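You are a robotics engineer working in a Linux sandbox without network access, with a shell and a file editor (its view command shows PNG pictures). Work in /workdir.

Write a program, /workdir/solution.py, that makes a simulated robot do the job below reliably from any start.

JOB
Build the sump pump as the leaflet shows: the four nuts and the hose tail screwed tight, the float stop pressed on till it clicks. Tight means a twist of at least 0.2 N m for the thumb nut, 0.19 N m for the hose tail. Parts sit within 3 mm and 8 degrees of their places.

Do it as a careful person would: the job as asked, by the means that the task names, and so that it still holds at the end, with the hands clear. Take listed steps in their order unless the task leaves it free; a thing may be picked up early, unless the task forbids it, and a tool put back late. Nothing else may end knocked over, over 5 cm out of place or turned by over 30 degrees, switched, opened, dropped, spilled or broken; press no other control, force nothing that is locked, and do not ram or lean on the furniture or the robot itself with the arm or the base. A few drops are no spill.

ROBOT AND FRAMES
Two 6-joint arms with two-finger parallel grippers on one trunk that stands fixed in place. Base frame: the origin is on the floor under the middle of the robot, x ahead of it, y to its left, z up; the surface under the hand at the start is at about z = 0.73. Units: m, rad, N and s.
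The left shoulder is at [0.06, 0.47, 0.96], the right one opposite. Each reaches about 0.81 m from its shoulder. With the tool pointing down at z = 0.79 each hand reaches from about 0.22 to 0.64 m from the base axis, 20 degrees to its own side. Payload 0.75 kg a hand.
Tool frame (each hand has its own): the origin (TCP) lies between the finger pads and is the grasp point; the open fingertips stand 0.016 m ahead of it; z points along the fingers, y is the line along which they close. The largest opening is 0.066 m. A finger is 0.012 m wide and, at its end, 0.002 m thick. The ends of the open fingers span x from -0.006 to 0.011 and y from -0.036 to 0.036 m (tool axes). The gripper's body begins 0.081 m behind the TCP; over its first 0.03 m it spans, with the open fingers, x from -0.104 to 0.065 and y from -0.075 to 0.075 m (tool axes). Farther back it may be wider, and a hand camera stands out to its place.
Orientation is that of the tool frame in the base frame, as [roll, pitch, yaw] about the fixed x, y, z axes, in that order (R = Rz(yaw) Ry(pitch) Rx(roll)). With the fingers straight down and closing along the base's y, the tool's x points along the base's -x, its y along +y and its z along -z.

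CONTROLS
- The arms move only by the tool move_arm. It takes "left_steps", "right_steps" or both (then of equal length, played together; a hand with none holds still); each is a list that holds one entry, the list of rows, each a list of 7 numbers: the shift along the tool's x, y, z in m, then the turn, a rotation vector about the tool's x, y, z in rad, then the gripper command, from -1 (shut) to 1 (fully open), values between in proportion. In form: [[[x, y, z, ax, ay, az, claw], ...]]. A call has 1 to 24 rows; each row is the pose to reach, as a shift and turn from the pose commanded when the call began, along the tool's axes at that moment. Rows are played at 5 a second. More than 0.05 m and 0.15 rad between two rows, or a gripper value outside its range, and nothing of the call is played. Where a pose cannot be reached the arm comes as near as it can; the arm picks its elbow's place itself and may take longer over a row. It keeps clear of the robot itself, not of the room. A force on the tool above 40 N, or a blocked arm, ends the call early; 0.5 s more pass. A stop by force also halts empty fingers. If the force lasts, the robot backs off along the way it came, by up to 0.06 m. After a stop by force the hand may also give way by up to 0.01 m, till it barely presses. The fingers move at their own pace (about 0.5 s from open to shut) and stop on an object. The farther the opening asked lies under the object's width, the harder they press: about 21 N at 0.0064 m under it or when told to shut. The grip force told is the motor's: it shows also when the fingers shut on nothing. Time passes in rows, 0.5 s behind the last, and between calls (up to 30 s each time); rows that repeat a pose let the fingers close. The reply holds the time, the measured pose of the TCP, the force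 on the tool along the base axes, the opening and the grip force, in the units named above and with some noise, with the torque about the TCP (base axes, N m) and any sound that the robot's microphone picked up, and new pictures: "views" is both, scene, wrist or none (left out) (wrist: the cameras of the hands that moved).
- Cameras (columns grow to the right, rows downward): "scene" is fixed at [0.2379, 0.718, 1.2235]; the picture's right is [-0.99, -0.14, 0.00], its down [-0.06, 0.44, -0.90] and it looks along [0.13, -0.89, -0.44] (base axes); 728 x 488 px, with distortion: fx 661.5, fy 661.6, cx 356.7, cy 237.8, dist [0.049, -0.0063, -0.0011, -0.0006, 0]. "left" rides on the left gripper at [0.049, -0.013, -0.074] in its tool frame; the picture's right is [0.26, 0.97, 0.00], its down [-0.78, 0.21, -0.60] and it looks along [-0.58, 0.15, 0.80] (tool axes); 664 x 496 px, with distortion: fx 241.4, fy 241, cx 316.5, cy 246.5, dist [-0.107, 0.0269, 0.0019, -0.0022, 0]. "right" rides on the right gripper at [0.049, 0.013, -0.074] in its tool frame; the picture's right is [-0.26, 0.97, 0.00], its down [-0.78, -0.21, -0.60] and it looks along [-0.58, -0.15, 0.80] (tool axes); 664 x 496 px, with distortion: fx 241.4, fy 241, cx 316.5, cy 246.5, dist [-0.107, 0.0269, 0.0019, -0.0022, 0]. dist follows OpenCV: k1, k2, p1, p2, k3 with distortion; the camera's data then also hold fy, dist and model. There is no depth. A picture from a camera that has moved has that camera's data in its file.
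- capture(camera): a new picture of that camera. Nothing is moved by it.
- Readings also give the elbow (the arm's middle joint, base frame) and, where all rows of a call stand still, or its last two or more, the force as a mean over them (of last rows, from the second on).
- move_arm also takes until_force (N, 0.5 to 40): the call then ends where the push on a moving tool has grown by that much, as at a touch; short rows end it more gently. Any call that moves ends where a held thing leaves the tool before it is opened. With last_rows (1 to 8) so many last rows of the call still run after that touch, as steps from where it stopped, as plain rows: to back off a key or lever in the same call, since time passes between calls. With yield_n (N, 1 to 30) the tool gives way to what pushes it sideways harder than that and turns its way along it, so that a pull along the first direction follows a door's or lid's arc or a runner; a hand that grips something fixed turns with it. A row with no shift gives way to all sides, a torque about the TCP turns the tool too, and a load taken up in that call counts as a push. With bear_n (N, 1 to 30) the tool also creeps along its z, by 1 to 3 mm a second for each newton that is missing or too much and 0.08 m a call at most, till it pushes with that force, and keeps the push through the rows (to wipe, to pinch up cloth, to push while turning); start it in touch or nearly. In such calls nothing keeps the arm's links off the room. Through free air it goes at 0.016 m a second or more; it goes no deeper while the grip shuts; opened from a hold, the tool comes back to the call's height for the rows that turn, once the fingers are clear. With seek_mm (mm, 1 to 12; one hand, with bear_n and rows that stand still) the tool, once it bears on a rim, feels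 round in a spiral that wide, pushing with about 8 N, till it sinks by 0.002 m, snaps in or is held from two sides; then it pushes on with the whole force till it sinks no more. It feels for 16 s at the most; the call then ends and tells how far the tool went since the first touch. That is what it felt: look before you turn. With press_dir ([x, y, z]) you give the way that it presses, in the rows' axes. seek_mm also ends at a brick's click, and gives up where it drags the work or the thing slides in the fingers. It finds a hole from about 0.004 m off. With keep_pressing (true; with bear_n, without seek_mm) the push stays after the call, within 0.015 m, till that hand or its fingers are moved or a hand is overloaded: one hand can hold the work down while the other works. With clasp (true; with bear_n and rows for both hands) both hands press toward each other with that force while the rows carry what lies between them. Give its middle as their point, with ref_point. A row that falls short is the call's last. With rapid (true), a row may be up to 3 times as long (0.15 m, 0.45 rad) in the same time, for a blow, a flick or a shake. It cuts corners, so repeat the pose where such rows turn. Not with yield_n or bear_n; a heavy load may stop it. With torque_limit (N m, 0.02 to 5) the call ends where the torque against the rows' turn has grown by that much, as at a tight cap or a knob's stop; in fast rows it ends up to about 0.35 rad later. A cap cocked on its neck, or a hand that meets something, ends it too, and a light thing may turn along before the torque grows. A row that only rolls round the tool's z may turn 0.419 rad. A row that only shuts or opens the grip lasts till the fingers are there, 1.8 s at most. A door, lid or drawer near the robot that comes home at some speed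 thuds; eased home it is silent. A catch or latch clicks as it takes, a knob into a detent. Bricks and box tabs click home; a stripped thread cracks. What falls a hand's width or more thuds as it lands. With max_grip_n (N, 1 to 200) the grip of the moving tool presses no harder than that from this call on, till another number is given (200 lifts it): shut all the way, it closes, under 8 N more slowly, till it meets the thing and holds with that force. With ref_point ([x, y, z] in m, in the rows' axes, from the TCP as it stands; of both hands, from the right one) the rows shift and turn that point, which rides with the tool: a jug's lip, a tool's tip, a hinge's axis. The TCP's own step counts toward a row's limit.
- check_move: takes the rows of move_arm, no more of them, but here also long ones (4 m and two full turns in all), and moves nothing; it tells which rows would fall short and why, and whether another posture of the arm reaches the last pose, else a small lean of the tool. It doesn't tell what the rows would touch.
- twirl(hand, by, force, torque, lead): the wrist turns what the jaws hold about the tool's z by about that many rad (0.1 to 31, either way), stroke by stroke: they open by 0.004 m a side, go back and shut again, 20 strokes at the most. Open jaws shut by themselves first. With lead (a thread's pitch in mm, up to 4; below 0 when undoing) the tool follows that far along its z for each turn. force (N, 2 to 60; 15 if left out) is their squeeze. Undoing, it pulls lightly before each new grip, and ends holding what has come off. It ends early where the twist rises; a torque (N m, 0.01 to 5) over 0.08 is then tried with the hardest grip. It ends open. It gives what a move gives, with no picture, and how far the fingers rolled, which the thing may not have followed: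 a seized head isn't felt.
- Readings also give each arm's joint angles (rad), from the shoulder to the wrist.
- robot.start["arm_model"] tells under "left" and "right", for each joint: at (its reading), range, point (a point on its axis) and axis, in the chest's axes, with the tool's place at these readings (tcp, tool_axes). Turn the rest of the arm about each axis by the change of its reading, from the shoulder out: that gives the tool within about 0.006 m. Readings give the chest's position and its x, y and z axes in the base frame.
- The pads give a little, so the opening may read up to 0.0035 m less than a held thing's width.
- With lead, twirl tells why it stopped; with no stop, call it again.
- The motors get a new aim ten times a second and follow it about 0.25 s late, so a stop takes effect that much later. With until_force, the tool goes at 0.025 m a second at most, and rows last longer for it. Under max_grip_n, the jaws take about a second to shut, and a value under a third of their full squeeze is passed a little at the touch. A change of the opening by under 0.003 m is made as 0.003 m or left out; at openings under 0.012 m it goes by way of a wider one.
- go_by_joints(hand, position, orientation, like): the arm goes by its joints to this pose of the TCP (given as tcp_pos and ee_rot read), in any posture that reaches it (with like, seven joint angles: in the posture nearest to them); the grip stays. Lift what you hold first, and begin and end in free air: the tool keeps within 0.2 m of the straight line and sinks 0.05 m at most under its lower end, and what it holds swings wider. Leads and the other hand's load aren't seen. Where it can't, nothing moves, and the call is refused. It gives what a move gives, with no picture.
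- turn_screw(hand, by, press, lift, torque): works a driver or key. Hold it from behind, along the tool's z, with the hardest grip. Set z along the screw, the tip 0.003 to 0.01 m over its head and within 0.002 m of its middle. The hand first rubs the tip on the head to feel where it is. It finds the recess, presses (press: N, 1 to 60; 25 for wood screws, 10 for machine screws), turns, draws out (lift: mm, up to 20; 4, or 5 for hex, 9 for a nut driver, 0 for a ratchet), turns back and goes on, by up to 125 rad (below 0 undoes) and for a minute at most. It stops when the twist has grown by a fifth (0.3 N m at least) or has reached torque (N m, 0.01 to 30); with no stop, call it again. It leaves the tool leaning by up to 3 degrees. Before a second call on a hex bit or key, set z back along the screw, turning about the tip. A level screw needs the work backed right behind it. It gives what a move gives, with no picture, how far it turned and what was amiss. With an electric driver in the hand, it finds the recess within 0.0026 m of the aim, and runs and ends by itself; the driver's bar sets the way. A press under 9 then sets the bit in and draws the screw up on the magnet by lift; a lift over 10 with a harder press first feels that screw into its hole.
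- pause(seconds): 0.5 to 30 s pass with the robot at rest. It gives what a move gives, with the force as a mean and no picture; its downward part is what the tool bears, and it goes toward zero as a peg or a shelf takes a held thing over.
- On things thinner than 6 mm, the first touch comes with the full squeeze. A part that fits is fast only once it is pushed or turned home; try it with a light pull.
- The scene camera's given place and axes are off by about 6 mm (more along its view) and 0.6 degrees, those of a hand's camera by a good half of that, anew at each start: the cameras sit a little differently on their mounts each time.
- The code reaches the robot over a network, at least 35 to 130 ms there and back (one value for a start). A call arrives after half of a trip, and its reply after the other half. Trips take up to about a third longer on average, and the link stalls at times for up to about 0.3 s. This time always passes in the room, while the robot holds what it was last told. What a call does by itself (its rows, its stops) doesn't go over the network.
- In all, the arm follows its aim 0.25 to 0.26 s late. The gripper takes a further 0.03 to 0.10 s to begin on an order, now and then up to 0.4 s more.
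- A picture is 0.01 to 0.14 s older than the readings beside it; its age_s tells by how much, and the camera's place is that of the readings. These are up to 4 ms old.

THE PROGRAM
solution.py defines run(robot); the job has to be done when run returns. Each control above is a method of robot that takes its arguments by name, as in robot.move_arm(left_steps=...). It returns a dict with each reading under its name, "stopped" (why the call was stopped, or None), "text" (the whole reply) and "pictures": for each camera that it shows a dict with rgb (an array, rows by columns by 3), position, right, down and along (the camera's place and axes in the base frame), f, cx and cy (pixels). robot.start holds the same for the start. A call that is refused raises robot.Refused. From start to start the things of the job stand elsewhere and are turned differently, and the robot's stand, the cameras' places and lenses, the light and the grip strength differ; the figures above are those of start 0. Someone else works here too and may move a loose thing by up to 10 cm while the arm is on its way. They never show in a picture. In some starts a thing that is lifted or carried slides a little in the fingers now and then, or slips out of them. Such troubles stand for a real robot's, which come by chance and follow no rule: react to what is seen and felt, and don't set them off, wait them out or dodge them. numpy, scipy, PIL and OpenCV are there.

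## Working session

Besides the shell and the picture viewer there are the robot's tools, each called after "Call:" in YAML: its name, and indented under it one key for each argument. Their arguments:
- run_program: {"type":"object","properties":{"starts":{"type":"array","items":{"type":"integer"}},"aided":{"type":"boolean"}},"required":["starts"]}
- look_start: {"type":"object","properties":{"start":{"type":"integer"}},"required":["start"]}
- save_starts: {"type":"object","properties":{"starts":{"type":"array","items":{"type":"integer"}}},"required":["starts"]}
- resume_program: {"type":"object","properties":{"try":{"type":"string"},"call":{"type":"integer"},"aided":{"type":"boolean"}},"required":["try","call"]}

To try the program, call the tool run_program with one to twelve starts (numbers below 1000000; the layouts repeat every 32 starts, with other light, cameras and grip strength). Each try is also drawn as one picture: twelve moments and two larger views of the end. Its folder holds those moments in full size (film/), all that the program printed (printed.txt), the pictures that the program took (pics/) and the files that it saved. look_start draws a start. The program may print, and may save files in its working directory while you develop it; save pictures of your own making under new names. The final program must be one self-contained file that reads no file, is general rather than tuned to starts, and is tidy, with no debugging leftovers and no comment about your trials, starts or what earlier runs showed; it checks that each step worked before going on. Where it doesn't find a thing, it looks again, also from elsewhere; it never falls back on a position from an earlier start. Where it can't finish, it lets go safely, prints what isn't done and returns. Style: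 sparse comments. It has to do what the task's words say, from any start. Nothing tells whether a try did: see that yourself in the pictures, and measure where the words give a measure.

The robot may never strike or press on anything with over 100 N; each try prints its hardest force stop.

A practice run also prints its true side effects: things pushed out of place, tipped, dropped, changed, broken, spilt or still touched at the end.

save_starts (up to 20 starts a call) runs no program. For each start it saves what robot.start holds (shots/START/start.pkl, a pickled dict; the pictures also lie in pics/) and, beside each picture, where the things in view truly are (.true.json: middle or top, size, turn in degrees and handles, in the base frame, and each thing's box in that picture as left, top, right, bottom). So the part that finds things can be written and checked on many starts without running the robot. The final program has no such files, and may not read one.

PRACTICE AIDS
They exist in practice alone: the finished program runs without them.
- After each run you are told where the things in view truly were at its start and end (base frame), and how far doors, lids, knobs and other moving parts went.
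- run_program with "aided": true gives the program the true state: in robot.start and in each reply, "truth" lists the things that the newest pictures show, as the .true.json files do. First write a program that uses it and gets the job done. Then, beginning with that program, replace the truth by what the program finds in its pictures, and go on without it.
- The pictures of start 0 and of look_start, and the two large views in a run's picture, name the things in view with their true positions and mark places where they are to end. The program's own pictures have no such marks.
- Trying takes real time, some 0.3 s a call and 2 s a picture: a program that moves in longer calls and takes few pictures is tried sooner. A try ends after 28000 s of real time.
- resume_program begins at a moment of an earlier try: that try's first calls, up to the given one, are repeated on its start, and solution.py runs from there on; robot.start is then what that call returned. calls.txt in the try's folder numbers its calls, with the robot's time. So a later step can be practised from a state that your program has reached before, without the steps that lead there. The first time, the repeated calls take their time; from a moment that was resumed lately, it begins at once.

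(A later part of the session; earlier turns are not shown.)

```bash
cd /workdir; cat src/g_find.py src/h_foot.py
```

```text
# ---------------------------------------------------------------- finding parts

SURE = 0.6
SLAB = Shape().block((0, 0), BOARD_HALF / MM - 3, -12, -1)
PITCH_XY = 0.002
GRID = np.stack(np.meshgrid(np.arange(0.12, 0.8, PITCH_XY), np.arange(-0.8, 0.56, PITCH_XY), [BOARD + 0.005],
                            indexing='ij'), -1)[:, :, 0]


def cells(P):
    """Where points lie in the grid."""
    return np.clip((P[:, :2] - GRID[0, 0, :2]) / PITCH_XY + 0.5, 0, np.subtract(GRID.shape[:2], 1)).astype(np.int32)


def worth(view, P):
    """How well a picture shows points: best from near and from straight above."""
    away = view.T[:3, 3] - P
    return view.sees(P) * unit(away)[:, 2] ** 3 / (away ** 2).sum(1)


class Map:
    """What several pictures show of the bench, seen from above: for each colour its share and its edges."""

    def __init__(self, views):
        P = GRID.reshape(-1, 3)
        self.layers, total = np.zeros((8, len(P), 4), np.float32), np.full(len(P), 1e-3, np.float32)
        for view in views:
            k = np.flatnonzero(np.linalg.norm(P - view.T[:3, 3], axis=1) < 2 * (view.T[2, 3] - BOARD))
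            uv, w = view.project(P[k]), worth(view, P[k]) ** 2
            x, y = ((view.project(P[k] + a * 1e-4) - uv) @ [1, 1j] for a in (X, Y))
            edge, paint = view.pick(view.field, uv), view.pick(view.paint, uv)
            normal = np.sqrt(edge).conj()
            turned = abs(edge) * np.exp(2j * np.arctan2((normal * y).real, (normal * x).real))
            total[k] += w
            for bit, layer in enumerate(self.layers):
                m = (paint >> bit) % 2 > 0
                layer[k[m]] += np.c_[w, w * abs(edge), w * turned.real, w * turned.imag][m]
        self.layers = (self.layers / total[:, None]).reshape(8, *GRID.shape[:2], 4)
        self.seen = total.reshape(GRID.shape[:2]) > 0.05

    def layer(self, paint):
        return sum(layer for bit, layer in enumerate(self.layers) if paint >> bit & 1)

    def board(self):
        """The pose of the wooden board."""
        wood = self.layer(WOOD)[..., 0] * self.seen - 0.5 * self.seen
        u, v = np.meshgrid(np.arange(-120, 121), np.arange(-230, 231), indexing='ij')
        options = []
        for yaw in np.arange(-10, 10.1, 0.7) * DEG:
            out = np.maximum(abs(u * np.cos(yaw) + v * np.sin(yaw)) - BOARD_HALF[0] / PITCH_XY,
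                             abs(v * np.cos(yaw) - u * np.sin(yaw)) - BOARD_HALF[1] / PITCH_XY) - 0.5
            kernel = np.clip(-out, -1, 1) * (abs(out) < 12)
            match = cv2.filter2D(wood, -1, kernel.astype(np.float32), borderType=cv2.BORDER_CONSTANT)
            x, y, _ = GRID.reshape(-1, 3)[match.argmax()]
            options.append((match.max(), pose(rot(Z * yaw), (x, y, BOARD))))
        return max(options, key=lambda o: o[0])[1]

    def spots(self, kind, allowed):
        """Where edges that border on a part's colour run every way, the likeliest place first."""
        r = int(min(kind.radius + 0.003, 0.04) / PITCH_XY)
        disc = cv2.getStructuringElement(cv2.MORPH_ELLIPSE, (2 * r + 1, 2 * r + 1)) / np.float32(np.pi * r * r)
        layer = cv2.GaussianBlur(self.layer(kind.paint) * allowed[..., None], (0, 0), 1 + r / 6)
        share, amount, c, s = cv2.split(cv2.filter2D(layer, -1, disc))
        cue = (amount - np.hypot(c, s)) * (1 if kind.round else share) * allowed
        peaks = (cue == ndimage.maximum_filter(cue, r + 3)) & (cue > max(0.002, 0.1 * cue.max()))
        return GRID[peaks][np.argsort(-cue[peaks])]


def sweep(views, kind, shape, T, reach, others, plane=(X, Y)):
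    """Slide a part along a plane to where it matches edges and colours best: its score, and its pose in each view.

    The first view leads; the others may disagree with it by some millimetres.
    """
    n = int(min(reach / 0.0016, 13))
    u = np.linspace(-reach, reach, 2 * n + 1)
    moves = np.stack(np.meshgrid(u, u), -1).reshape(-1, 2) @ plane
    middle, skin = apply(T, kind.shape.middle), kind.shape.skin()
    skin = apply(T, skin[::len(skin) // 24 + 1])
    scores = []
    for view in views:
        line = Outline(view, shape, T, others, np.clip(kind.radius / 0.005, 4, 12))
        field = view.pick(view.field, line.uv[:, None] + moves @ T[:3, :3] @ line.slope.transpose(0, 2, 1))
        edges = (line.weight * (line.normal @ [1, -1j]) ** 2 @ field).real
        slide = view.project(middle + moves) - view.project(middle)
        colours = view.pick(view.paint, view.project(skin[view.sees(skin, others)])[:, None] + slide) & kind.paint > 0
        scores.append(edges * (0.3 + colours.sum(0) / (len(colours) + 1)) - 0.15 * line.weight.sum())
    size = 2 * int(0.006 * n / reach) + 1
    total = scores[0] + sum(ndimage.maximum_filter(s.reshape(len(u), -1), size).ravel() for s in scores[1:])
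    near = abs(moves - moves[total.argmax()]).max(1) < 0.0061
    return total.max(), [shift(moves[np.where(near, s, -np.inf).argmax()]) @ T for s in scores]


def attitudes(kind, tipped):
    """The ways a part may be turned as it rests."""
    if not kind.round:
        return [rot(Z * a * DEG) for a in range(0, 90 if kind is MOTOR else 360, 6)]
    if not tipped:
        return [np.eye(3)]
    leans = (18, 8), (35, 12), (55, 12), (kind.lying / DEG, 24), (180, 1 - kind.two_way)
    return [rot(rot(Z * 2 * np.pi * k / n) @ X * tilt * DEG) for tilt, n in leans for k in range(n)]


def colour_share(view, kind, T, others):
    skin = apply(T, kind.shape.skin())
    match = view.pick(view.paint, view.project(skin[view.sees(skin, others)])) & kind.paint > 0
    return match.sum() / (len(match) + 1)


def resting(kind, R, point, floor):
    centre = kind.shape.middle if kind.round else 0 * Z
    return pose(R, [*(point - R @ centre)[:2], floor - (kind.shape.skin() @ R[2]).min()])


def landing(kind, T, bodies):
    """The pose in which a part comes to rest when it is let down onto bodies, at the lowest this one."""
    balls, height = skin_balls(kind.shape, T), 0.15
    while height > 0 and (room := clearance(balls + (0, 0, height, 0), bodies, 0.05)) > 0.0007:
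        height -= room
    return lifted(T, max(height, 0))


def on_foot(point, bodies):
    return any(shape is FOOT.shape and shape.distance(apply(inv(T), [[*point[:2], PLATE - 0.006]]))[0] < 0
               for shape, T in bodies)


def occluders(views, kind, point, bodies):
    """The bodies that may hide something of a part near a point."""
    def between(eye, shape, T):
        lo, hi = shape.bounds()
        c = apply(T, (lo + hi) / 2)
        u = np.clip((c - eye) @ (point - eye) / norm(point - eye) ** 2, 0, 1)
        return norm(eye + u * (point - eye) - c) < norm(hi - lo) / 2 + 1.2 * kind.radius + kind.height / 2
    return [body for body in bodies if any(between(v.T[:3, 3], *body) for v in views)]


def beyond(board, P):
    """How far points lie outside the board's outline."""
    return (abs(apply(inv(board), P)[..., :2]) - BOARD_HALF).max(-1)


def best_views(views, point, radius, number):
    around = point + 0.7 * radius * np.vstack([X, -X, Y, -Y])
    worths = np.array([worth(v, around).mean() for v in views])
    return [views[k] for k in np.argsort(-worths)[:number] if worths[k] > 0.12 * worths.max()]


class Match:
    """A part's pose as found: score is the mean support of its edges, gain how much of the pictures it explains."""

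    def __init__(self, kind, T, score, gain, racked):
        self.T, self.score, self.gain, self.racked = T, score, gain, racked
        self.middle = apply(T, kind.shape.middle)


def rests(kind, point, board, bodies, tipped):
    """The poses in which a part may rest near a point: on the board, on the table, across the edge or on the pump."""
    out, ways = beyond(board, point), attitudes(kind, tipped)
    if on_foot(point, bodies):
        poses = [resting(kind, R, point, PLATE) for R in ways]
        for d in 0.008 * np.array([0 * X] if len(ways) > 1 else [0 * X, X, Y, -X, -Y]):
            above = [shift(-d) @ landing(kind, shift(d) @ T, bodies) for T in poses[:len(ways)]]
            poses += [T for T in above if all(abs(T - S).max() > 0.003 for S in poses)]
        return poses
    if abs(out) > 0.6 * kind.radius + 0.01:
        return [resting(kind, R, point, TABLE if out > 0 else BOARD) for R in ways]
    outward = unit([beyond(board, point + 0.01 * a) - out for a in (X, Y, Z)])
    leaning = ways if kind.round else [rot(np.cross(Z, outward) * 9 * DEG) @ R for R in ways]
    return ([resting(kind, R, point, TABLE) for R in leaning]
            + [resting(kind, R, point, BOARD) for R in ways if not 0.1 < R[2, 2] < 0.999])


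def match(views, kind, point, board, bodies, reach, tipped=False, racked=False, guesses=()):
    """The pose near a point that explains the pictures best, or None."""
    views, out = best_views(views, point, kind.radius, 3), beyond(board, point)
    others = occluders(views, kind, point, bodies)
    alike = [apply(T, shape.middle) for shape, T in others if shape.paint & kind.paint & (RED | YELLOW)]
    starts = ([resting(kind, np.eye(3), point, BOARD + kind.rack[0])] if racked
              else rests(kind, point, board, others, tipped))
    shape, screens = kind.racked if racked else kind.shape, others + [(SLAB, board)] * int(out > 0)
    options = sorted((sweep(views, kind, shape, T, reach, screens) for T in [*starts, *guesses] if views),
                     key=lambda o: -o[0])
    shaky = tipped or (not kind.round and (abs(out) < kind.radius or on_foot(point, others)))
    best, lean = None, 0.1 if shaky else 0.015
    for _, poses in [o for o in options[:4] if o[0] > max(0.7 * options[0][0], 0)]:
        sigma = [0.002] * 3 + [lean, lean, 0.01 if kind.round else 0.1]
        spreads = (2.5, 1.5, 1) if kind.round else (6, 4, 2.5, 1.5, 1)
        fits = [fit(views[:1], shape, poses[0], sigma, spreads, None, screens)]
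        T = fits[0].T
        fits += [fit([v], shape, P @ inv(poses[0]) @ T, [0.002] * 3 + [0.02] * 3, spreads[-4:], None, screens)
                 for v, P in zip(views[1:], poses[1:])]
        count = sum(f.count + 1 for f in fits)
        score = sum(f.count * f.score * min(1, 0.4 + colour_share(v, kind, f.T, screens))
                    for f, v in zip(fits, views)) / count
        skin = apply(T, kind.shape.skin())
        afloat = skin[:, 2].min() > BOARD - 0.005 and beyond(board, skin.mean(0)) > 0.007
        sunk = ((beyond(board, skin) < -0.005) & (skin[:, 2] < BOARD - 0.007)).any()
        gain = count * (score - 0.3 - tipped * (0.02 if T[2, 2] > -0.5 else 0.06) - 0.1 * (afloat or sunk))
        new = Match(kind, T, score, gain, racked)
        if score > 0.3 and (best is None or gain > best.gain) and all(norm((new.middle - p)[:2]) > 0.012 for p in alike):
            best = new if clearance(skin_balls(kind.shape, T), others) > -0.006 else best
    return best


def find(views, chart, board, kind, number, bodies, racked, strayed=False):
    """Matches for parts of a kind that are not among the bodies, the best first; it stops at so many sure ones."""
    local = apply(inv(board), GRID)
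    allowed = (beyond(board, GRID) < (0.15 if strayed else 0.065)) & (local[..., 0] > -BOARD_HALF[0] - 0.062)
    allowed &= (local[..., 0] < BOARD_HALF[0] + 0.008) | (abs(local[..., 1]) > 0.25)
    tiled = chart.seen & (beyond(board, GRID) < 0.02)
    for shape, T in bodies:
        lo, hi = shape.bounds()
        near = np.linalg.norm(GRID - apply(T, (lo + hi) / 2), axis=-1) < norm(hi - lo) / 2 + 0.01
        for height in (0.014,) if strayed else (0, 0.008):
            allowed[near] &= shape.distance(apply(inv(T), GRID[near] + Z * height)) > 0.005
    found, reach = [], max(0.008 + 0.25 * kind.radius + 0.15 * kind.height, 0.02 * (kind in (SHAFT, SCREEN)))

    def apart(point, matches):
        return all(norm((point - m.middle)[:2]) > max(kind.radius, 0.014) for m in matches)

    def sure():
        return [m for m in found if m.score > SURE]

    def attempt(point, tipped=False):
        new = match(views, kind, point, board, bodies, reach, tipped, racked)
        options = sorted(found + [new] * bool(new), key=lambda m: -m.gain)
        found.clear()
        for m in options:
            if apart(m.middle, found):
                found.append(m)

    def tile(point):
        near = best_views(views, point, kind.radius, 2)
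        others, shape = occluders(near, kind, point, bodies), kind.racked if racked else kind.shape
        starts = ([resting(kind, np.eye(3), point, BOARD + kind.rack[0])] if racked
                  else rests(kind, point, board, others, False))
        return max((sweep(near, kind, shape, T, 0.019, others) for T in starts if near), key=lambda s: s[0],
                   default=(0, starts))

    points = []
    for spot in chart.spots(kind, allowed)[:3 * number + 5]:
        eye = max(views, key=lambda v: worth(v, spot[None])[0]).T[:3, 3]
        height = min(kind.height * 0.7, 0.05 if kind is SHAFT else 0.01)
        points.append(spot + (eye - spot) * height / (eye[2] - spot[2]))
        if len(sure()) < number and apart(points[-1], sure()):
            attempt(points[-1])
    points = [(point, rank < 2 * number + 2) for rank, point in enumerate(points)]
    if len(sure()) < number and kind.round:
        tiles = GRID[::16, ::16][(tiled & (allowed | strayed))[::16, ::16]]
        swept = [poses[0][:3, 3] for score, poses in sorted(map(tile, tiles), key=lambda t: -t[0]) if score > 0]
        for point in [p for p in swept if apart(p, sure())][:5]:
            if all(norm((point - p)[:2]) > 0.006 for p, _ in points):
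                attempt(point)
                points.append((point, True))
    for point, likely in points if kind.round and not racked else []:
        edgy = beyond(board, point) > -0.6 * kind.radius - 0.005 and not apart(point, found[:number])
        if edgy or (likely and len(sure()) < number and apart(point, sure())):
            attempt(point, tipped=True)
    return sorted(found, key=lambda m: -m.score)


def label_proof(view, T, bodies):
    """How much a picture speaks for the motor's blue label lying where this pose has it."""
    a, z = (g.ravel() for g in np.meshgrid(np.linspace(-125, -55, 12) * DEG, np.linspace(0.024, 0.047, 6)))
    normal = np.c_[np.cos(a), np.sin(a), 0 * a]
    P = apply(T, normal * 0.0292 + np.outer(z, Z))
    facing = (unit(view.T[:3, 3] - P) * (normal @ T[:3, :3].T)).sum(1)
    blue = view.pick(view.paint, view.project(P)) & BLUE > 0
    return (view.sees(P, bodies) * np.clip(2 * facing - 0.4, 0, 1)) @ (blue - 0.25)


# ---------------------------------------------------------------- the foot, and what it shows of the arms

class Plan:
    """A picture redrawn as seen from straight above, true to scale at one height."""

    def __init__(self, view, z, pitch, slant=50 * DEG):
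        eye = view.T[:3, 3]
        half = (eye[2] - z) * np.tan(slant)
        self.z, self.pitch, self.corner = z, pitch, eye[:2] - half
        u = np.arange(0, 2 * half, pitch)
        P = np.stack([*np.meshgrid(u + self.corner[0], u + self.corner[1]), np.full((len(u), len(u)), z)], -1)
        Q = apply(inv(view.T), P)
        uv = view.lens(Q).astype(np.float32)
        self.seen = view.shows(uv) & (Q[..., 2] > 0.02) & (np.linalg.norm(P[..., :2] - eye[:2], axis=-1) < half)
        self.rgb = view.colours(uv)

    def point(self, row, column):
        return np.array([*(self.corner + np.array([column, row]) * self.pitch), self.z])


def foot_guesses(view):
    """Poses at which a dark plate with the foot's two white labels might lie."""
    plan = Plan(view, PLATE, 0.003, 58 * DEG)
    tone = np.log(plan.rgb + 20)
    dark = -tone.mean(-1) - 0.7 * (tone[..., 0] - tone[..., 2])
    dark = ((dark - dark[plan.seen].mean()) * plan.seen).astype(np.float32)
    u, v = np.meshgrid(*[np.arange(-50, 51) * 3.0] * 2)
    guesses = []
    for yaw in np.arange(0, 360, 6) * DEG:
        x, y = u * np.cos(yaw) + v * np.sin(yaw), v * np.cos(yaw) - u * np.sin(yaw)

        def inside(at, half):
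            return np.maximum(abs(x - at[0]) - half[0], abs(y - at[1]) - half[1])
        edge = inside((-5, 0), (120, 68))
        label = np.minimum(inside((0, -56), (30, 6)), inside((90, -34), (18, 6)))
        parts = (edge < 0) & (edge > -15) & (label > 0), (edge > 0) & (edge < 15), (label > 2) & (label < 7), label < 0
        kernel = sum(w * m / m.sum() for w, m in zip((1, -1, 0.6, -0.6), parts))
        match = cv2.filter2D(dark, -1, kernel.astype(np.float32), borderType=cv2.BORDER_CONSTANT)
        guesses.append((match.max(), pose(rot(Z * yaw), plan.point(*np.unravel_index(match.argmax(), match.shape)))))
    return sorted(guesses, key=lambda g: -g[0])[:3]


def calibrate(arms, foot, sights):
    """Joint offsets of both arms and the foot's pose that agree best with sights (view, foot in camera, cov)."""
    roots = [np.linalg.cholesky(np.linalg.inv(4 * cov + np.diag([0.0003] * 3 + [0.002] * 3) ** 2)).T
             for _, _, cov in sights]
    sigma = np.array([0.1, 0.1, 0.001, 0.004, 0.004, 1] + [0.01, 0.01, 0.015, 0.04, 0.04, 0.04] * 2)
    foot = level(foot, PLATE)

    def errors(x):
        offsets = dict(zip(arms, x[6:].reshape(2, 6)))
        F = foot @ step(x[:6])
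        return np.concatenate([x / sigma] + [
            root @ gap(F, links(v.arm.shoulder, v.reading + offsets[v.arm])[0] @ v.arm.mount @ seen)
            for (v, seen, _), root in zip(sights, roots)])

    x = np.concatenate([np.zeros(6)] + [arm.offsets for arm in arms])
    x = least_squares(errors, x, x_scale=sigma, loss='soft_l1', f_scale=2, max_nfev=12).x
    for arm, offsets in zip(arms, x[6:].reshape(2, 6)):
        arm.offsets = offsets
    log('calib', len(sights), x[:6] * 1e3, x[6:] / DEG, 'rms', float(errors(x)[18:].std()))  #D
    return foot @ step(x[:6])


def refresh(view):
    view.T = links(view.arm.shoulder, view.reading + view.arm.offsets)[0] @ view.arm.mount


def wood_colour(views, foot):
    """How these pictures show the wood round the foot."""
    a = np.linspace(0, 2 * np.pi, 200)
    way = np.c_[np.cos(a), np.sin(a), 0 * a]
    way /= abs(way).max(1, keepdims=True)
    P = apply(foot, np.vstack([way * (120 + e, 68 + e, 0) - (5, 0, 12) for e in (15, 25, 35)]) * MM)
    return np.median(np.vstack([chroma(v.colours(v.project(P[v.sees(P, [(FOOT.shape, foot)])]))) for v in views]), 0)
```

```bash
cd /workdir; cat src/i_bench.py
```

```text
# ---------------------------------------------------------------- the bench

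ROOM = (Shape().block((450, 0), (400, 900), 0, TABLE / MM).block((0, 0), (190, 900), 0, 835)
        .tube(90, 0, 1000, at=(60, 470)).tube(90, 0, 1000, at=(60, -470)), np.eye(4))
PLANK = Shape().block((0, 0), BOARD_HALF / MM + 2, -12, 0)
LEAFLET = Shape().block((100, 0), (100, 250), -50, 320)
COVER = Shape().block((0, 0), (300, 700), -70, 48)
CRUISE = BOARD + 0.064
SEEN, LIKELY = 0.45, 0.54
PLAINEST_FIRST = CASING, MOTOR, FLOAT, SEAL, VALVE, STOP, NUT, IMPELLER, SCREEN, WASHER, TAIL, BUSH, SHAFT


def sigmas(side, height, lean, spin):
    return np.array([side, side, height, lean, lean, spin])


class Bench:
    """The two arms and what is known about the things in front of them."""

    def __init__(self, robot):
        self.arms = [Arm(robot, 'right'), Arm(robot, 'left')]
        self.board, self.surveyed = shift((0.46, -0.08, BOARD)), False
        self.foot, self.foot_doubt, self.parts, self.racks, self.pump = None, None, [], [], []

    def bodies(self, *but):
        return [p.body for p in self.parts if not (p.arm or p.lost or p in but)]

    def things(self, *but):
        leaflet = self.board @ pose(rot(Y * 0.4), (BOARD_HALF[0] + 0.015, 0, TABLE - BOARD))
        return [ROOM, (PLANK, self.board), (LEAFLET, leaflet)] + self.racks + self.bodies(*but)

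    def obstacles(self):
        """What a travelling hand keeps off: also a layer over the bench in which something may stand unseen."""
        return self.things() + [(COVER, lifted(self.board, 0 if self.surveyed else 0.06))]

    def park(self, arm):
        T = pose(DOWN, arm.shoulder + (0.27, 0, 0.02))
        if norm(arm.T[:3, 3] - T[:3, 3]) > 0.03:
            arm.travel(T, self.obstacles())

    def visit(self, arm, T, opening=None):
        """Bring a hand to a pose, with the other arm out of its way."""
        self.park(self.arms[arm is self.arms[0]])
        arm.travel(T, self.obstacles(), opening)

    def nearest(self, point):
        return min(self.arms, key=lambda arm: norm(point - arm.shoulder))

    def look(self, point, distance, along=-Z, arm=None, **options):
        """A list with a picture of a point from about this direction; empty where the arm cannot get there."""
        arm = arm or self.nearest(point)
        T = arm.viewpoint(point, self.obstacles(), distance, along, **options)
        if T is None:
            return []
        self.visit(arm, T, None if arm.load else OPEN)
        return [arm.picture()]

    def calibrate(self):
        """Look at the foot from several sides with each arm: that shows the arms' errors, and the board."""
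        views, sights = [], []

        def own():
            return [view for view, _, _ in sights if view.arm is arm]

        def sight(view):
            views.append(view)
            if arm.fingers < 0.92:
                arm.find_fingers(view)
            refresh(view)
            starts = [self.foot.T] if own() else [T for _, T in foot_guesses(view)]
            best = max((fit([view], FOOT.shape, T, [0.02] * 3 + [0.06] * 3, (8, 6, 4, 2, 1, 1)) for T in starts),
                       key=lambda f: f.score)
            log('foot', arm.name, best.score, best.count)  #D
            if best.score > 0.55 and best.count > 170:
                if self.foot is None:
                    self.foot = Part(FOOT, best.T)
                    self.foot.place, self.parts = np.eye(4), [self.foot]
                sights.append((view, inv(view.T) @ best.T, best.cov))
                self.foot.T = calibrate(self.arms, self.foot.T, sights)

        for arm in self.arms:
            for spot in (None, (0.42, -0.08), (0.42, 0.04), (0.42, -0.22), (0.32, -0.08), (0.52, -0.08), (0.42, 0.2)):
                for view in self.look(np.array([*spot, PLATE]), 0.3, arm=arm) if spot else [arm.picture()]:
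                    sight(view)
                if own():
                    break
            else:
                raise Trouble(f'the {arm.name} camera does not find the pump foot')
            out = unit((self.foot.middle - arm.shoulder) * (1, 1, 0))
            side = np.cross(Z, out)
            for k, (distance, spin, lean) in enumerate((
                    (0.24, 0, 0.5 * out), (0.24, 90, 0.5 * side), (0.24, 150, 0 * out), (0.24, -90, 0.4 * out),
                    (0.3, 150, 0.5 * out), (0.3, -60, out - 0.5 * side), (0.32, 60, out + 0.5 * side), (0.3, 0, out))):
                if k < 4 or len(own()) < 4:
                    for view in self.look(self.foot.T[:3, 3], distance, lean - Z, arm, spins=spin + np.array([0, -30, 30])):
                        sight(view)
        for view in views:
            refresh(view)
        for arm in self.arms:
            arm.wood = wood_colour(own(), self.foot.T)
        self.board = Map(views).board()
        self.join(self.foot)

    def survey(self):
        points = [(x, y, 0) for k, y in enumerate((0.42, 0.21, 0, -0.21, -0.42))
                  for x in (-0.15, 0, 0.14)[::1 if k % 2 else -1]]
        return [view for point in apply(self.board, points) for view in self.look(point, 0.25)]

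    def identify(self, views):
        """Find all parts in pictures of the whole bench: first those that are plain to see, then the others."""
        chart = Map(views)
        self.board, self.surveyed = chart.board(), True
        self.parts = [self.foot] + [Part(kind, self.foot.T) for kind in PLAINEST_FIRST for _ in range(kind.number)]
        for part in self.parts[1:]:
            part.lost = True
        for least, kind in itertools.product((LIKELY, SEEN - 0.07), PLAINEST_FIRST):
            lost = [part for part in self.parts if part.kind is kind and part.lost]
            matches = lost and find(views, chart, self.board, kind, len(lost), self.bodies(), bool(kind.rack))
            for part, found in zip(lost, matches):
                if found.score > least:
                    self.adopt(part, found, views)

    def adopt(self, part, found, views):
        kind, point = part.kind, found.middle
        part.T, part.lost, part.shape = found.T, False, kind.racked if found.racked else kind.shape
        part.unsure = found.score < SURE - 0.1 * found.racked or found.T[2, 2] < 0.995
        part.unsure |= kind.round and not found.racked and beyond(self.board, point) > -kind.radius
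        if found.racked:
            self.racks.append((kind.rack[1], found.T))
        if kind is MOTOR:
            options = [part.T @ pose(rot(Z * k * np.pi / 2)) for k in range(4)]
            proof = np.array([sum(label_proof(view, T, self.bodies(part)) for view in views) for T in options])
            second, first = np.argsort(proof)[2:]
            part.T, part.unsure = options[first], part.unsure or proof[first] - proof[second] < 15
            log('label', proof)  #D
        log('found', kind.name, found.score, point / MM, angle(found.T[:3, 2], Z) / DEG, part.unsure, truly(kind, part.T))  #D

    def inspect(self, part, point, guesses=()):
        """Look closely from several sides for a loose part near a point: its match, or None, and the pictures."""
        kind = part.kind
        if kind is MOTOR:
            views = [v for a in range(4) for v in self.look(point, 0.2, rot(Z * a * np.pi / 2) @ guesses[0][:3, 1] - Z)]
        else:
            distance = 0.15 + kind.radius / 2 + kind.height / 2
            views = self.look(point, distance) + self.look(point, distance + 0.02, 0.6 * Y * np.sign(point[1]) - Z)
        ways = [(False, False)] + [(True, False, guesses)] * kind.round + [(False, True)] * (part.shape is kind.racked)
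        matches = [match(views, kind, point, self.board, self.bodies(part), 0.012 + 0.2 * kind.height, *way)
                   for way in (ways if kind.round else [(False, False, guesses)]) if views]
        found = max(filter(None, matches), key=lambda m: m.gain + 5 * m.racked, default=None)
        log('inspect', kind.name, found and found.score)  #D
        return found, views

    def candidates(self, part):
        """Close looks at a loose part's last place, then at likely places round it and all over the bench."""
        kind, point, views, tried = part.kind, part.middle, [], []
        if not part.lost:
            yield self.inspect(part, point, [part.T])
        elif on_foot(point, self.bodies()):
            fallen = landing(kind, resting(kind, part.T[:3, :3], point, PLATE), self.bodies())
            for T in (part.goal, fallen)[part.goal is None:]:
                yield self.inspect(part, apply(T, kind.shape.middle), [T, fallen])
        for stage in ([0 * X], 0.1 * np.array([X, Y, -X, -Y]), None):
            views += (self.survey() if stage is None else
                      [v for d in stage for v in self.look(point * (1, 1, 0) + Z * BOARD + d, 0.25)])
            chart = Map(views)
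            matches = [m for racked in {False, part.shape is kind.racked}
                       for m in find(views, chart, self.board, kind, 1, self.bodies(part), racked, strayed=True)]
            for found in sorted(matches, key=lambda m: -m.score)[:2 + 2 * (stage is None)]:
                if found.score > (0.35 if stage is None else SEEN) and all(norm(found.middle - p) > 0.01 for p in tried):
                    tried.append(found.middle)
                    yield self.inspect(part, found.middle, [found.T])

    def search(self, part):
        """Find a loose part anew. A faint match, or one that was of no use before, waits for a better one."""
        best = (SEEN - 0.05, None, None)
        for found, views in self.candidates(part):
            merit = found.score - 0.04 * sum(norm(found.middle - p) < 0.015 for p in part.sightings) if found else 0
            best = max(best, (merit, found, views), key=lambda b: b[0])
            if merit > LIKELY:
                break
        if best[1]:
            self.adopt(part, *best[1:])
            part.sightings.append(part.middle)
        part.lost, part.unsure = not best[1], False
        return not part.lost

    def see(self, view, part, T, cov, reach=0.0, others=None, guesses=(), plane=(X, Y)):
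        """Fit a part near a pose that is known with this covariance; it is also sought within a reach of it."""
        kind = part.kind
        loads = [(arm.load.kind.shape, arm.T @ arm.load.held) for arm in self.arms if arm.load not in (None, part)]
        others = occluders([view], kind, apply(T, kind.shape.middle), (others or self.bodies(part)) + loads)
        starts = [T, *guesses]
        if reach:
            straight, *turned = (sweep([view], kind, part.shape, S, reach, others, plane) for S in starts)
            starts = [T] + [poses[0] for _, poses in [straight] + sorted(turned, key=lambda s: -s[0])[:4]]
        spreads = (4,) * int(kind.radius > 0.04) + (2.5, 1.5, 1, 1)
        fits = [fit([view], part.shape, S, cov, spreads, T, others) for S in starts]
        for f in fits:
            x = gap(T, f.T)
            f.score *= min(1, 0.6 + colour_share(view, kind, f.T, others))
            f.good, f.gain = f.score > SEEN, (f.count + 10) * (f.score - 0.3) - min(x @ np.linalg.solve(cov, x), 8)
        found = max(fits, key=lambda f: f.gain)
        shot(view, part, found, others)  #D
        log('  see', kind.name, found.score, int(found.count), 'col', colour_share(view, kind, found.T, others), gap(T, found.T)[:3] / MM, gap(T, found.T)[3:] / DEG, truly(kind, found.T))  #D
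        return found

    def join(self, part):
        """From now on this fitted part helps to locate the pump."""
        self.pump.append(part)
        self.foot.shape = Group([(p.kind.shape, p.place) for p in self.pump])

    def locate(self, view, fresh=False, guesses=()):
        """Bring the pump's pose up to date, as this hand sees it from here; False if the picture is not clear."""
        T = level(self.foot.T, PLATE) if fresh else self.foot.T
        cov = doubt(sigmas(0.005, 0.003, 0.012, 0.03)) if fresh else 3 * self.foot_doubt + doubt([0.0005] * 3 + [0.004] * 3)
        found = self.see(view, self.foot, T, cov, 0.012 * fresh, self.bodies(*self.pump) + [(SLAB, self.board)], guesses)
        if found.score < SEEN or found.count < 90:
            return False
        self.foot_doubt = found.cov
        for part in self.parts:
            if part.place is not None:
                part.T = found.T @ part.place
        return True

    def find_pump(self, arm):
        """Look for the pump from above, wherever it may have been moved."""
        for offset in (0 * X, 0.1 * Y, -0.1 * Y):
            for view in self.look(self.foot.middle + offset, 0.24, arm=arm):
                last = self.foot.T
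                for T in [last] + [T for _, T in foot_guesses(view)]:
                    self.foot.T = fit([view], self.foot.shape, T, sigmas(0.02, 0.005, 0.03, 0.06), (8, 6, 4)).T
                    if self.locate(view, fresh=True):
                        return
                self.foot.T = last
        raise Trouble('the pump was not found')
```

```bash
cd /workdir; cat src/j_handling.py
```

```text
# ---------------------------------------------------------------- taking and setting down

SPINS = np.array([pose(rot(Z * a * DEG)) for a in range(0, 360, 15)])
PADS = TIP - Z * 0.005
RELAY_TOLL = 1.5
LANDMARKS = FOOT.shape.points(24)[0]
Stance = collections.namedtuple('Stance', 'cost arm T tool width opening')
Move = collections.namedtuple('Move', 'cost take put direct')


def twins(kind, T, flipped=False):
    """The poses in which a part looks and fits as it does in this one."""
    if not kind.round:
        return T[None]
    if T[2, 2] < 0.99:
        T = T @ pose(rot(Z * np.arctan2(T[2, 1], T[2, 0])))
    ends = [T] + [T @ turn(Y * np.pi, kind.shape.middle)] * bool(flipped and kind.two_way and T[2, 2] < 0.7)
    return np.concatenate([end @ SPINS for end in ends])


def headroom(T, kind):
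    """How far a part has to be lifted for the journey."""
    return max(0.045, CRUISE - skin_balls(kind.shape, T)[:, 2].min())


class Handler(Bench):
    """Takes parts and sets them down."""

    def __init__(self, robot):
        super().__init__(robot)
        self.failures, self.dice = 0, np.random.default_rng(1)

    def spots(self, part, avoid):
        """Free places on the board: for each the part's equal poses there, and a toll."""
        kind = part.kind
        free = (beyond(self.board, GRID) < 0.012).astype(np.uint8)
        for shape, T in self.bodies(part) + self.racks:
            cv2.fillConvexPoly(free, cv2.convexHull(cells(apply(T, shape.skin()))[:, ::-1].copy()), 0)
        room = cv2.distanceTransform(free, cv2.DIST_L2, 5) * PITCH_XY
        ways = [(S[:3, :3], SPINS[:1], 0) for S in SPINS[::2]]
        if kind.round:
            ways = [(np.eye(3), SPINS[::2], 2 * (kind is SHAFT))]
            if kind is SHAFT or (part.T[2, 2] < 0.7 and kind not in (WASHER, SEAL)):
                ways += [(S[:3, :3] @ rot(Y * np.pi / 2), SPINS[::12], 1) for S in SPINS[::3]]
        for x, y in itertools.product(np.arange(-0.135, 0.136, 0.03), np.arange(-0.36, 0.361, 0.03)):
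            point = apply(self.board, (x, y, 0))
            for R, spins, toll in ways if norm(point - avoid) > 0.06 + kind.radius else []:
                T = resting(kind, R, point, BOARD)
                least = room[tuple(cells(apply(T, kind.shape.skin()[::3])).T)].min()
                if least > 0.012:
                    yield T @ spins, toll + 20 * max(0, 0.035 - least)

    def stance(self, part, grasp, poses, strains, rise, taking, things):
        """The best of these ways for the hand to stand at a part, or None."""
        arm, hold, width, _ = grasp
        best, things = None, things + [(part.kind.shape, None)]
        for k in np.argsort(strains):
            if not strains[k] < (best.cost if best else np.inf):
                break
            tool, things[-1] = poses[k] @ hold, (part.kind.shape, poses[k])
            for extra, toll in ((0.014, 0), (0.008, 0.3)) if taking else ((0.007, 0),):
                opening = min(width + extra, OPEN)
                balls = moved(tool, hand_balls(int(opening / MM)))
                balls[:, 3] += np.clip(0.08 * (np.linalg.norm(balls[:, :3] - apply(tool, TIP), axis=1) - opening / 2), 0, 0.006)
                room = 0.004
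                for height in (0, 0.01, 0.025, (0.025 + rise) / 2, rise):
                    if room > -0.004:
                        room = clearance(balls + (0, 0, height, 0), things if taking else things[:-1], room)
                cost = strains[k] + toll + 250 * (0.004 - room)
                if room > (-0.003 if part.arm else -0.001) and (best is None or cost < best.cost):
                    best = Stance(cost, arm, poses[k], tool, width, opening)
                if room == 0.004:
                    break
        return best

    def plan(self, part, goal, rise, spots=()):
        """The first move on the cheapest way to a goal, straight or by one of the spots; None if there is none.

        Costs begin as what the joints alone allow, and the room for the hand is checked only where it matters.
        """
        kind, things = part.kind, self.things(part)
        grasps = [(arm, *grasp) for arm in self.arms for grasp in kind.grasps]
        grasps += [(part.arm, inv(part.held), part.arm.width, 0)] if part.arm else []
        stops = [twins(kind, part.T, True), twins(kind, part.T if goal is None else goal)] + [s for s, _ in spots]
        rises = [headroom(part.T, kind), rise] + [headroom(s[0], kind) for s, _ in spots]
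        sizes = [len(s) for s in stops]
        poses, ends = np.concatenate(stops), np.cumsum([0] + sizes)
        lifts = np.repeat([shift(Z * h) for h in rises], sizes, 0)
        strains = self.dice.random((len(grasps), len(poses))) * 0.4 * min(self.failures, 3)
        for row, grasp in zip(strains, grasps):
            tools, spare = poses @ grasp[1], not (part.arm and grasp is grasps[-1])
            row += np.maximum(*(strain(grasp[0].shoulder, T, spare) for T in (tools, lifts @ tools)))
            row += np.where(tools[:, 2, 2] < -0.1, 2 * abs(tools[:, 2, 1]), np.inf)
            row[ends[1]:ends[2]] += np.inf if goal is None else self.blindness(tools[ends[1]:ends[2]], rise, (kind.shape, grasp[1]))
        costs = np.minimum.reduceat(strains, ends[:-1], 1)
        base, known, unknown = np.array([[g[3]] for g in grasps]), {}, np.ones(costs.shape, bool)
        if part.arm:
            costs[:, 0], costs[-1, 0], unknown[:, 0], known[len(grasps) - 1, 0] = np.inf, 0, False, None
        tolls = np.array([np.inf, 0] + [RELAY_TOLL * (1 + part.relays) + toll for _, toll in spots])
        hope = np.array([12 + 3 * (1 - s[0, 2, 2]) + 5 * norm(s[0, :3, 3] - self.foot.T[:3, 3]) for s in stops])
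        hope += np.inf if part.relays > 2 else 0
        while True:
            guess = costs + (len(known) / 150) ** 2 * unknown
            there, on = base + guess + guess[:, :1], (base + guess + guess[:, 1:2])[:len(grasps) - bool(part.arm)]
            rest = np.minimum(on.min(0), hope) * (np.arange(len(stops)) != 1)
            total = there.min(0) + rest + tolls
            stop = total.argmin()
            if total[stop] == np.inf or (goal is not None and costs[:, 1].min() == np.inf):
                return None
            first, second = there[:, stop].argmin(), on[:, stop].argmin()
            needed = [(first, 0), (first, stop)] + [(second, 1), (second, stop)] * bool(stop > 1 and rest[stop] < hope[stop])
            g, s = next((key for key in needed if key not in known), (None, None))
            if g is None:
                return Move(total[stop], known[first, 0], known[first, stop], stop == 1)
            known[g, s] = self.stance(part, grasps[g], stops[s], strains[g, ends[s]:ends[s + 1]], rises[s],
                                      s != 1 and not (part.arm and g == len(grasps) - 1), things)
            costs[g, s], unknown[g, s] = known[g, s].cost if known[g, s] else np.inf, False

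    def blindness(self, tools, rise, load=None):
        """A cost for tool poses from which the camera sees little of the pump past the fingers and their load."""
        P = (apply(self.foot.T, LANDMARKS) - Z * rise / 2 - tools[:, None, :3, 3]) @ tools[:, :3, :3]
        shown = ahead(P)
        if load:
            shape, hold = load
            shown[shown] = ~shape.hides(apply(hold, EYE), apply(hold, P[shown]))
        return np.interp(shown.mean(1), (0, 0.05, 0.18, 0.32), (8, 3, 0.7, 0))

    def bring(self, part, goal, rise, avoid=Z):
        """Get a part into a hand that can put it at the goal, and return the stance there.

        With no goal the part is set down on a free spot.
        """
        for _ in range(10):
            if not part.arm and (part.lost or part.unsure) and not self.search(part):
                raise Trouble(f'the {part.kind.name} was not found')
            aim = None if part.unsure else goal
            move = self.plan(part, aim, rise)
            if move is None or move.cost > RELAY_TOLL + 0.6:
                move = self.plan(part, aim, rise, list(self.spots(part, avoid)))
            show(part, move)  #D
            if move is None:
                self.unblock(part, goal is not None)
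            elif not part.arm:
                self.take(part, move.take)
            elif move.direct:
                return move.put
            else:
                self.set_down(part, move.put)
                if goal is None:
                    return None
        raise Trouble(f'the {part.kind.name} could not be brought to its place')

    def unblock(self, part, allowed):
        """Move the nearest loose neighbour out of the way of a part."""
        skin = skin_balls(*part.body)
        gaps = {p: clearance(skin, [p.body], 0.07) for p in self.parts if p.place is None and not p.lost and p is not part}
        if part.arm or not allowed or min(gaps.values(), default=1) >= 0.07:
            part.unsure = True
            raise Trouble(f'no way was found to move the {part.kind.name}')
        self.bring(min(gaps, key=gaps.get), None, 0, part.middle)

    def seize(self, part, stance):
        arm, kind, rise = stance.arm, part.kind, headroom(part.T, part.kind)
        part.T, hold = stance.T, inv(stance.T) @ stance.tool
        lean = 0.02 if part.T[2, 2] > 0.995 else 0.07
        self.visit(arm, lifted(stance.tool, rise), stance.opening)
        for height, side, reach in ((0.022, 0.005, 0.014), (0, 0.001, 0.004)):
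            cov = doubt(sigmas(side, min(side, 0.003), lean, lean * (2 - 1.9 * kind.round)))
            guesses = [part.T @ turn(lean * S[:3, 0], kind.shape.middle) for S in SPINS[::6] if lean > 0.05]
            found = self.see(arm.picture(), part, part.T, cov, reach, guesses=guesses)
            if not found.good:
                part.unsure = True
                raise Trouble(f'the {kind.name} is not where it was')
            part.T, part.score = found.T, found.score
            x = gap(stance.T, found.T)
            if norm(x[:3]) > 0.015 or norm(x[3:]) > 0.2:
                raise Trouble(f'the {kind.name} has been moved')
            if not arm.settle(lifted(part.T @ hold, height), TIP, *((0.001, 2) if height else (0.0006, 3))) and not height:
                self.release(arm, stance.opening)
                raise Trouble(f'something is in the way of the fingers at the {kind.name}')
        if apply(stance.tool, TIP)[2] < BOARD + 0.002 and kind in (WASHER, SEAL):
            arm.go(lifted(arm.T, -0.003), pace=0.002, touching=True)
        log('at', gap(part.T @ hold, arm.T)[:3] / MM)  #D
        arm.clasp(0)
        log('grip', arm.width / MM, stance.width / MM, arm.reply[arm.name + '_grip_force'])  #D
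        if abs(arm.width + 0.001 - stance.width) > 0.003:
            part.unsure = True
            self.release(arm, stance.opening)
            raise Trouble(f'the fingers missed the {kind.name}')
        part.arm, part.width, part.shape, arm.load = arm, arm.width, kind.shape, part
        part.held = part.taken = inv(arm.T) @ part.T

    def take(self, part, stance):
        self.seize(part, stance)
        self.lift(stance.arm)
        self.see_load(stance.arm, stance.arm.picture(), 0.0012)

    def lift(self, arm):
        """Go straight up until the hand and its load are free to travel."""
        balls, obstacles = moved(arm.T, arm.balls()), self.obstacles()
        height = next((h for h in np.arange(0, 0.13, 0.005) if clearance(balls + (0, 0, h, 0), obstacles) > 0.012), 0.13)
        if height:
            arm.rise(height + 0.002)

    def see_load(self, arm, view, spread=0.0007):
        """Fit the held part; where it has slid or swung between the pads, find it there."""
        part = arm.load
        T, in_pads, droop = arm.T @ part.held, shift(-PADS) @ part.held, 0.1 if part.kind is SEAL else 0.025
        swings = [X * a for a in (-0.24, -0.16, -0.08, 0.08, 0.16, 0.24) if part.kind is SEAL]
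        found = self.see(view, part, T, doubt([spread] * 3 + [droop, 0.04, 0.025], in_pads),
                         guesses=[arm.T @ turn(v, PADS) @ part.held for v in swings])
        if found.score < max(SEEN + 0.05, part.score - 0.12) and found.count > 15:
            swings += [Y * a * DEG for a in range(-84, 90, 12) if a]
            wide = self.see(view, part, T, doubt([0.007, 0.0012, 0.007, 2 * droop, 0.5, 0.1], in_pads), 0.016, None,
                            [arm.T @ part.taken] + [arm.T @ turn(v, PADS) @ part.held for v in swings], arm.T[:3, [0, 2]].T)
            between = apply(inv(wide.T) @ arm.T, PADS + np.outer(np.linspace(-0.5, 0.5, 15) * arm.width, Y))
            if wide.score > found.score + 0.06 and part.kind.shape.distance(between).min() < 0.007:
                found = wide
        if found.count > 15 and found.score < SEEN - 0.07:
            part.T, part.unsure = T, True
            raise Trouble(f'the {part.kind.name} is not seen in the fingers')
        part.T, part.held, part.unsure = found.T, inv(arm.T) @ found.T, False
        part.score = max(found.score, part.score - 0.04)

    def release(self, arm, opening):
        part = arm.load
        arm.go(arm.T, touching=True)
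        if part:
            part.T, part.arm, part.held, arm.load = arm.T @ part.held, None, None, None
        arm.clasp(opening)
        arm.rise(0.02, pace=0.004)
        self.lift(arm)

    def lower(self, arm, goal, floor, stride, lag=0.0045):
        """Lower the load to a height over the goal; False if it is held up on the way."""
        aim = arm.height(goal)
        while aim > floor:
            aim = max(aim - stride, floor)
            arm.go(arm.over(goal, aim), pace=0.002, touching=True)
            log('  lower', aim / MM, gap(goal, arm.T @ arm.load.held)[:3] / MM, arm.reply[arm.name + '_wrist_force'])  #D
            if arm.height(goal) > aim + lag:
                return False
        return True

    def set_down(self, part, stance):
        arm = stance.arm
        self.visit(arm, arm.over(stance.T, CRUISE - BOARD))
        if not part.unsure:
            self.see_load(arm, arm.picture())
        arm.settle(arm.over(stance.T, 0.03 if part.unsure else 0.009), within=0.0015, tries=2)
        self.lower(arm, stance.T, -0.02 if part.unsure else -0.009, 0.004)
        self.release(arm, stance.opening)
        found = self.see(arm.picture(), part, stance.T, doubt(sigmas(0.003, 0.002, 0.03, 0.05 - 0.048 * part.kind.round)), 0.008)
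        part.T, part.unsure = found.T if found.good else stance.T, not found.good or found.T[2, 2] < 0.99
        part.relays += 1

    def recover(self):
        """After trouble: note what has left the fingers, and get both hands into free air."""
        for arm in self.arms:
            part = arm.load
            if part and arm.width < 0.4 * part.width:
                part.T, part.arm, part.held, part.lost, arm.load = arm.T @ part.held, None, None, True, None
            if not arm.load and arm.opening < arm.width - 0.002:
                arm.clasp(arm.width + 0.007)
            self.lift(arm)
```

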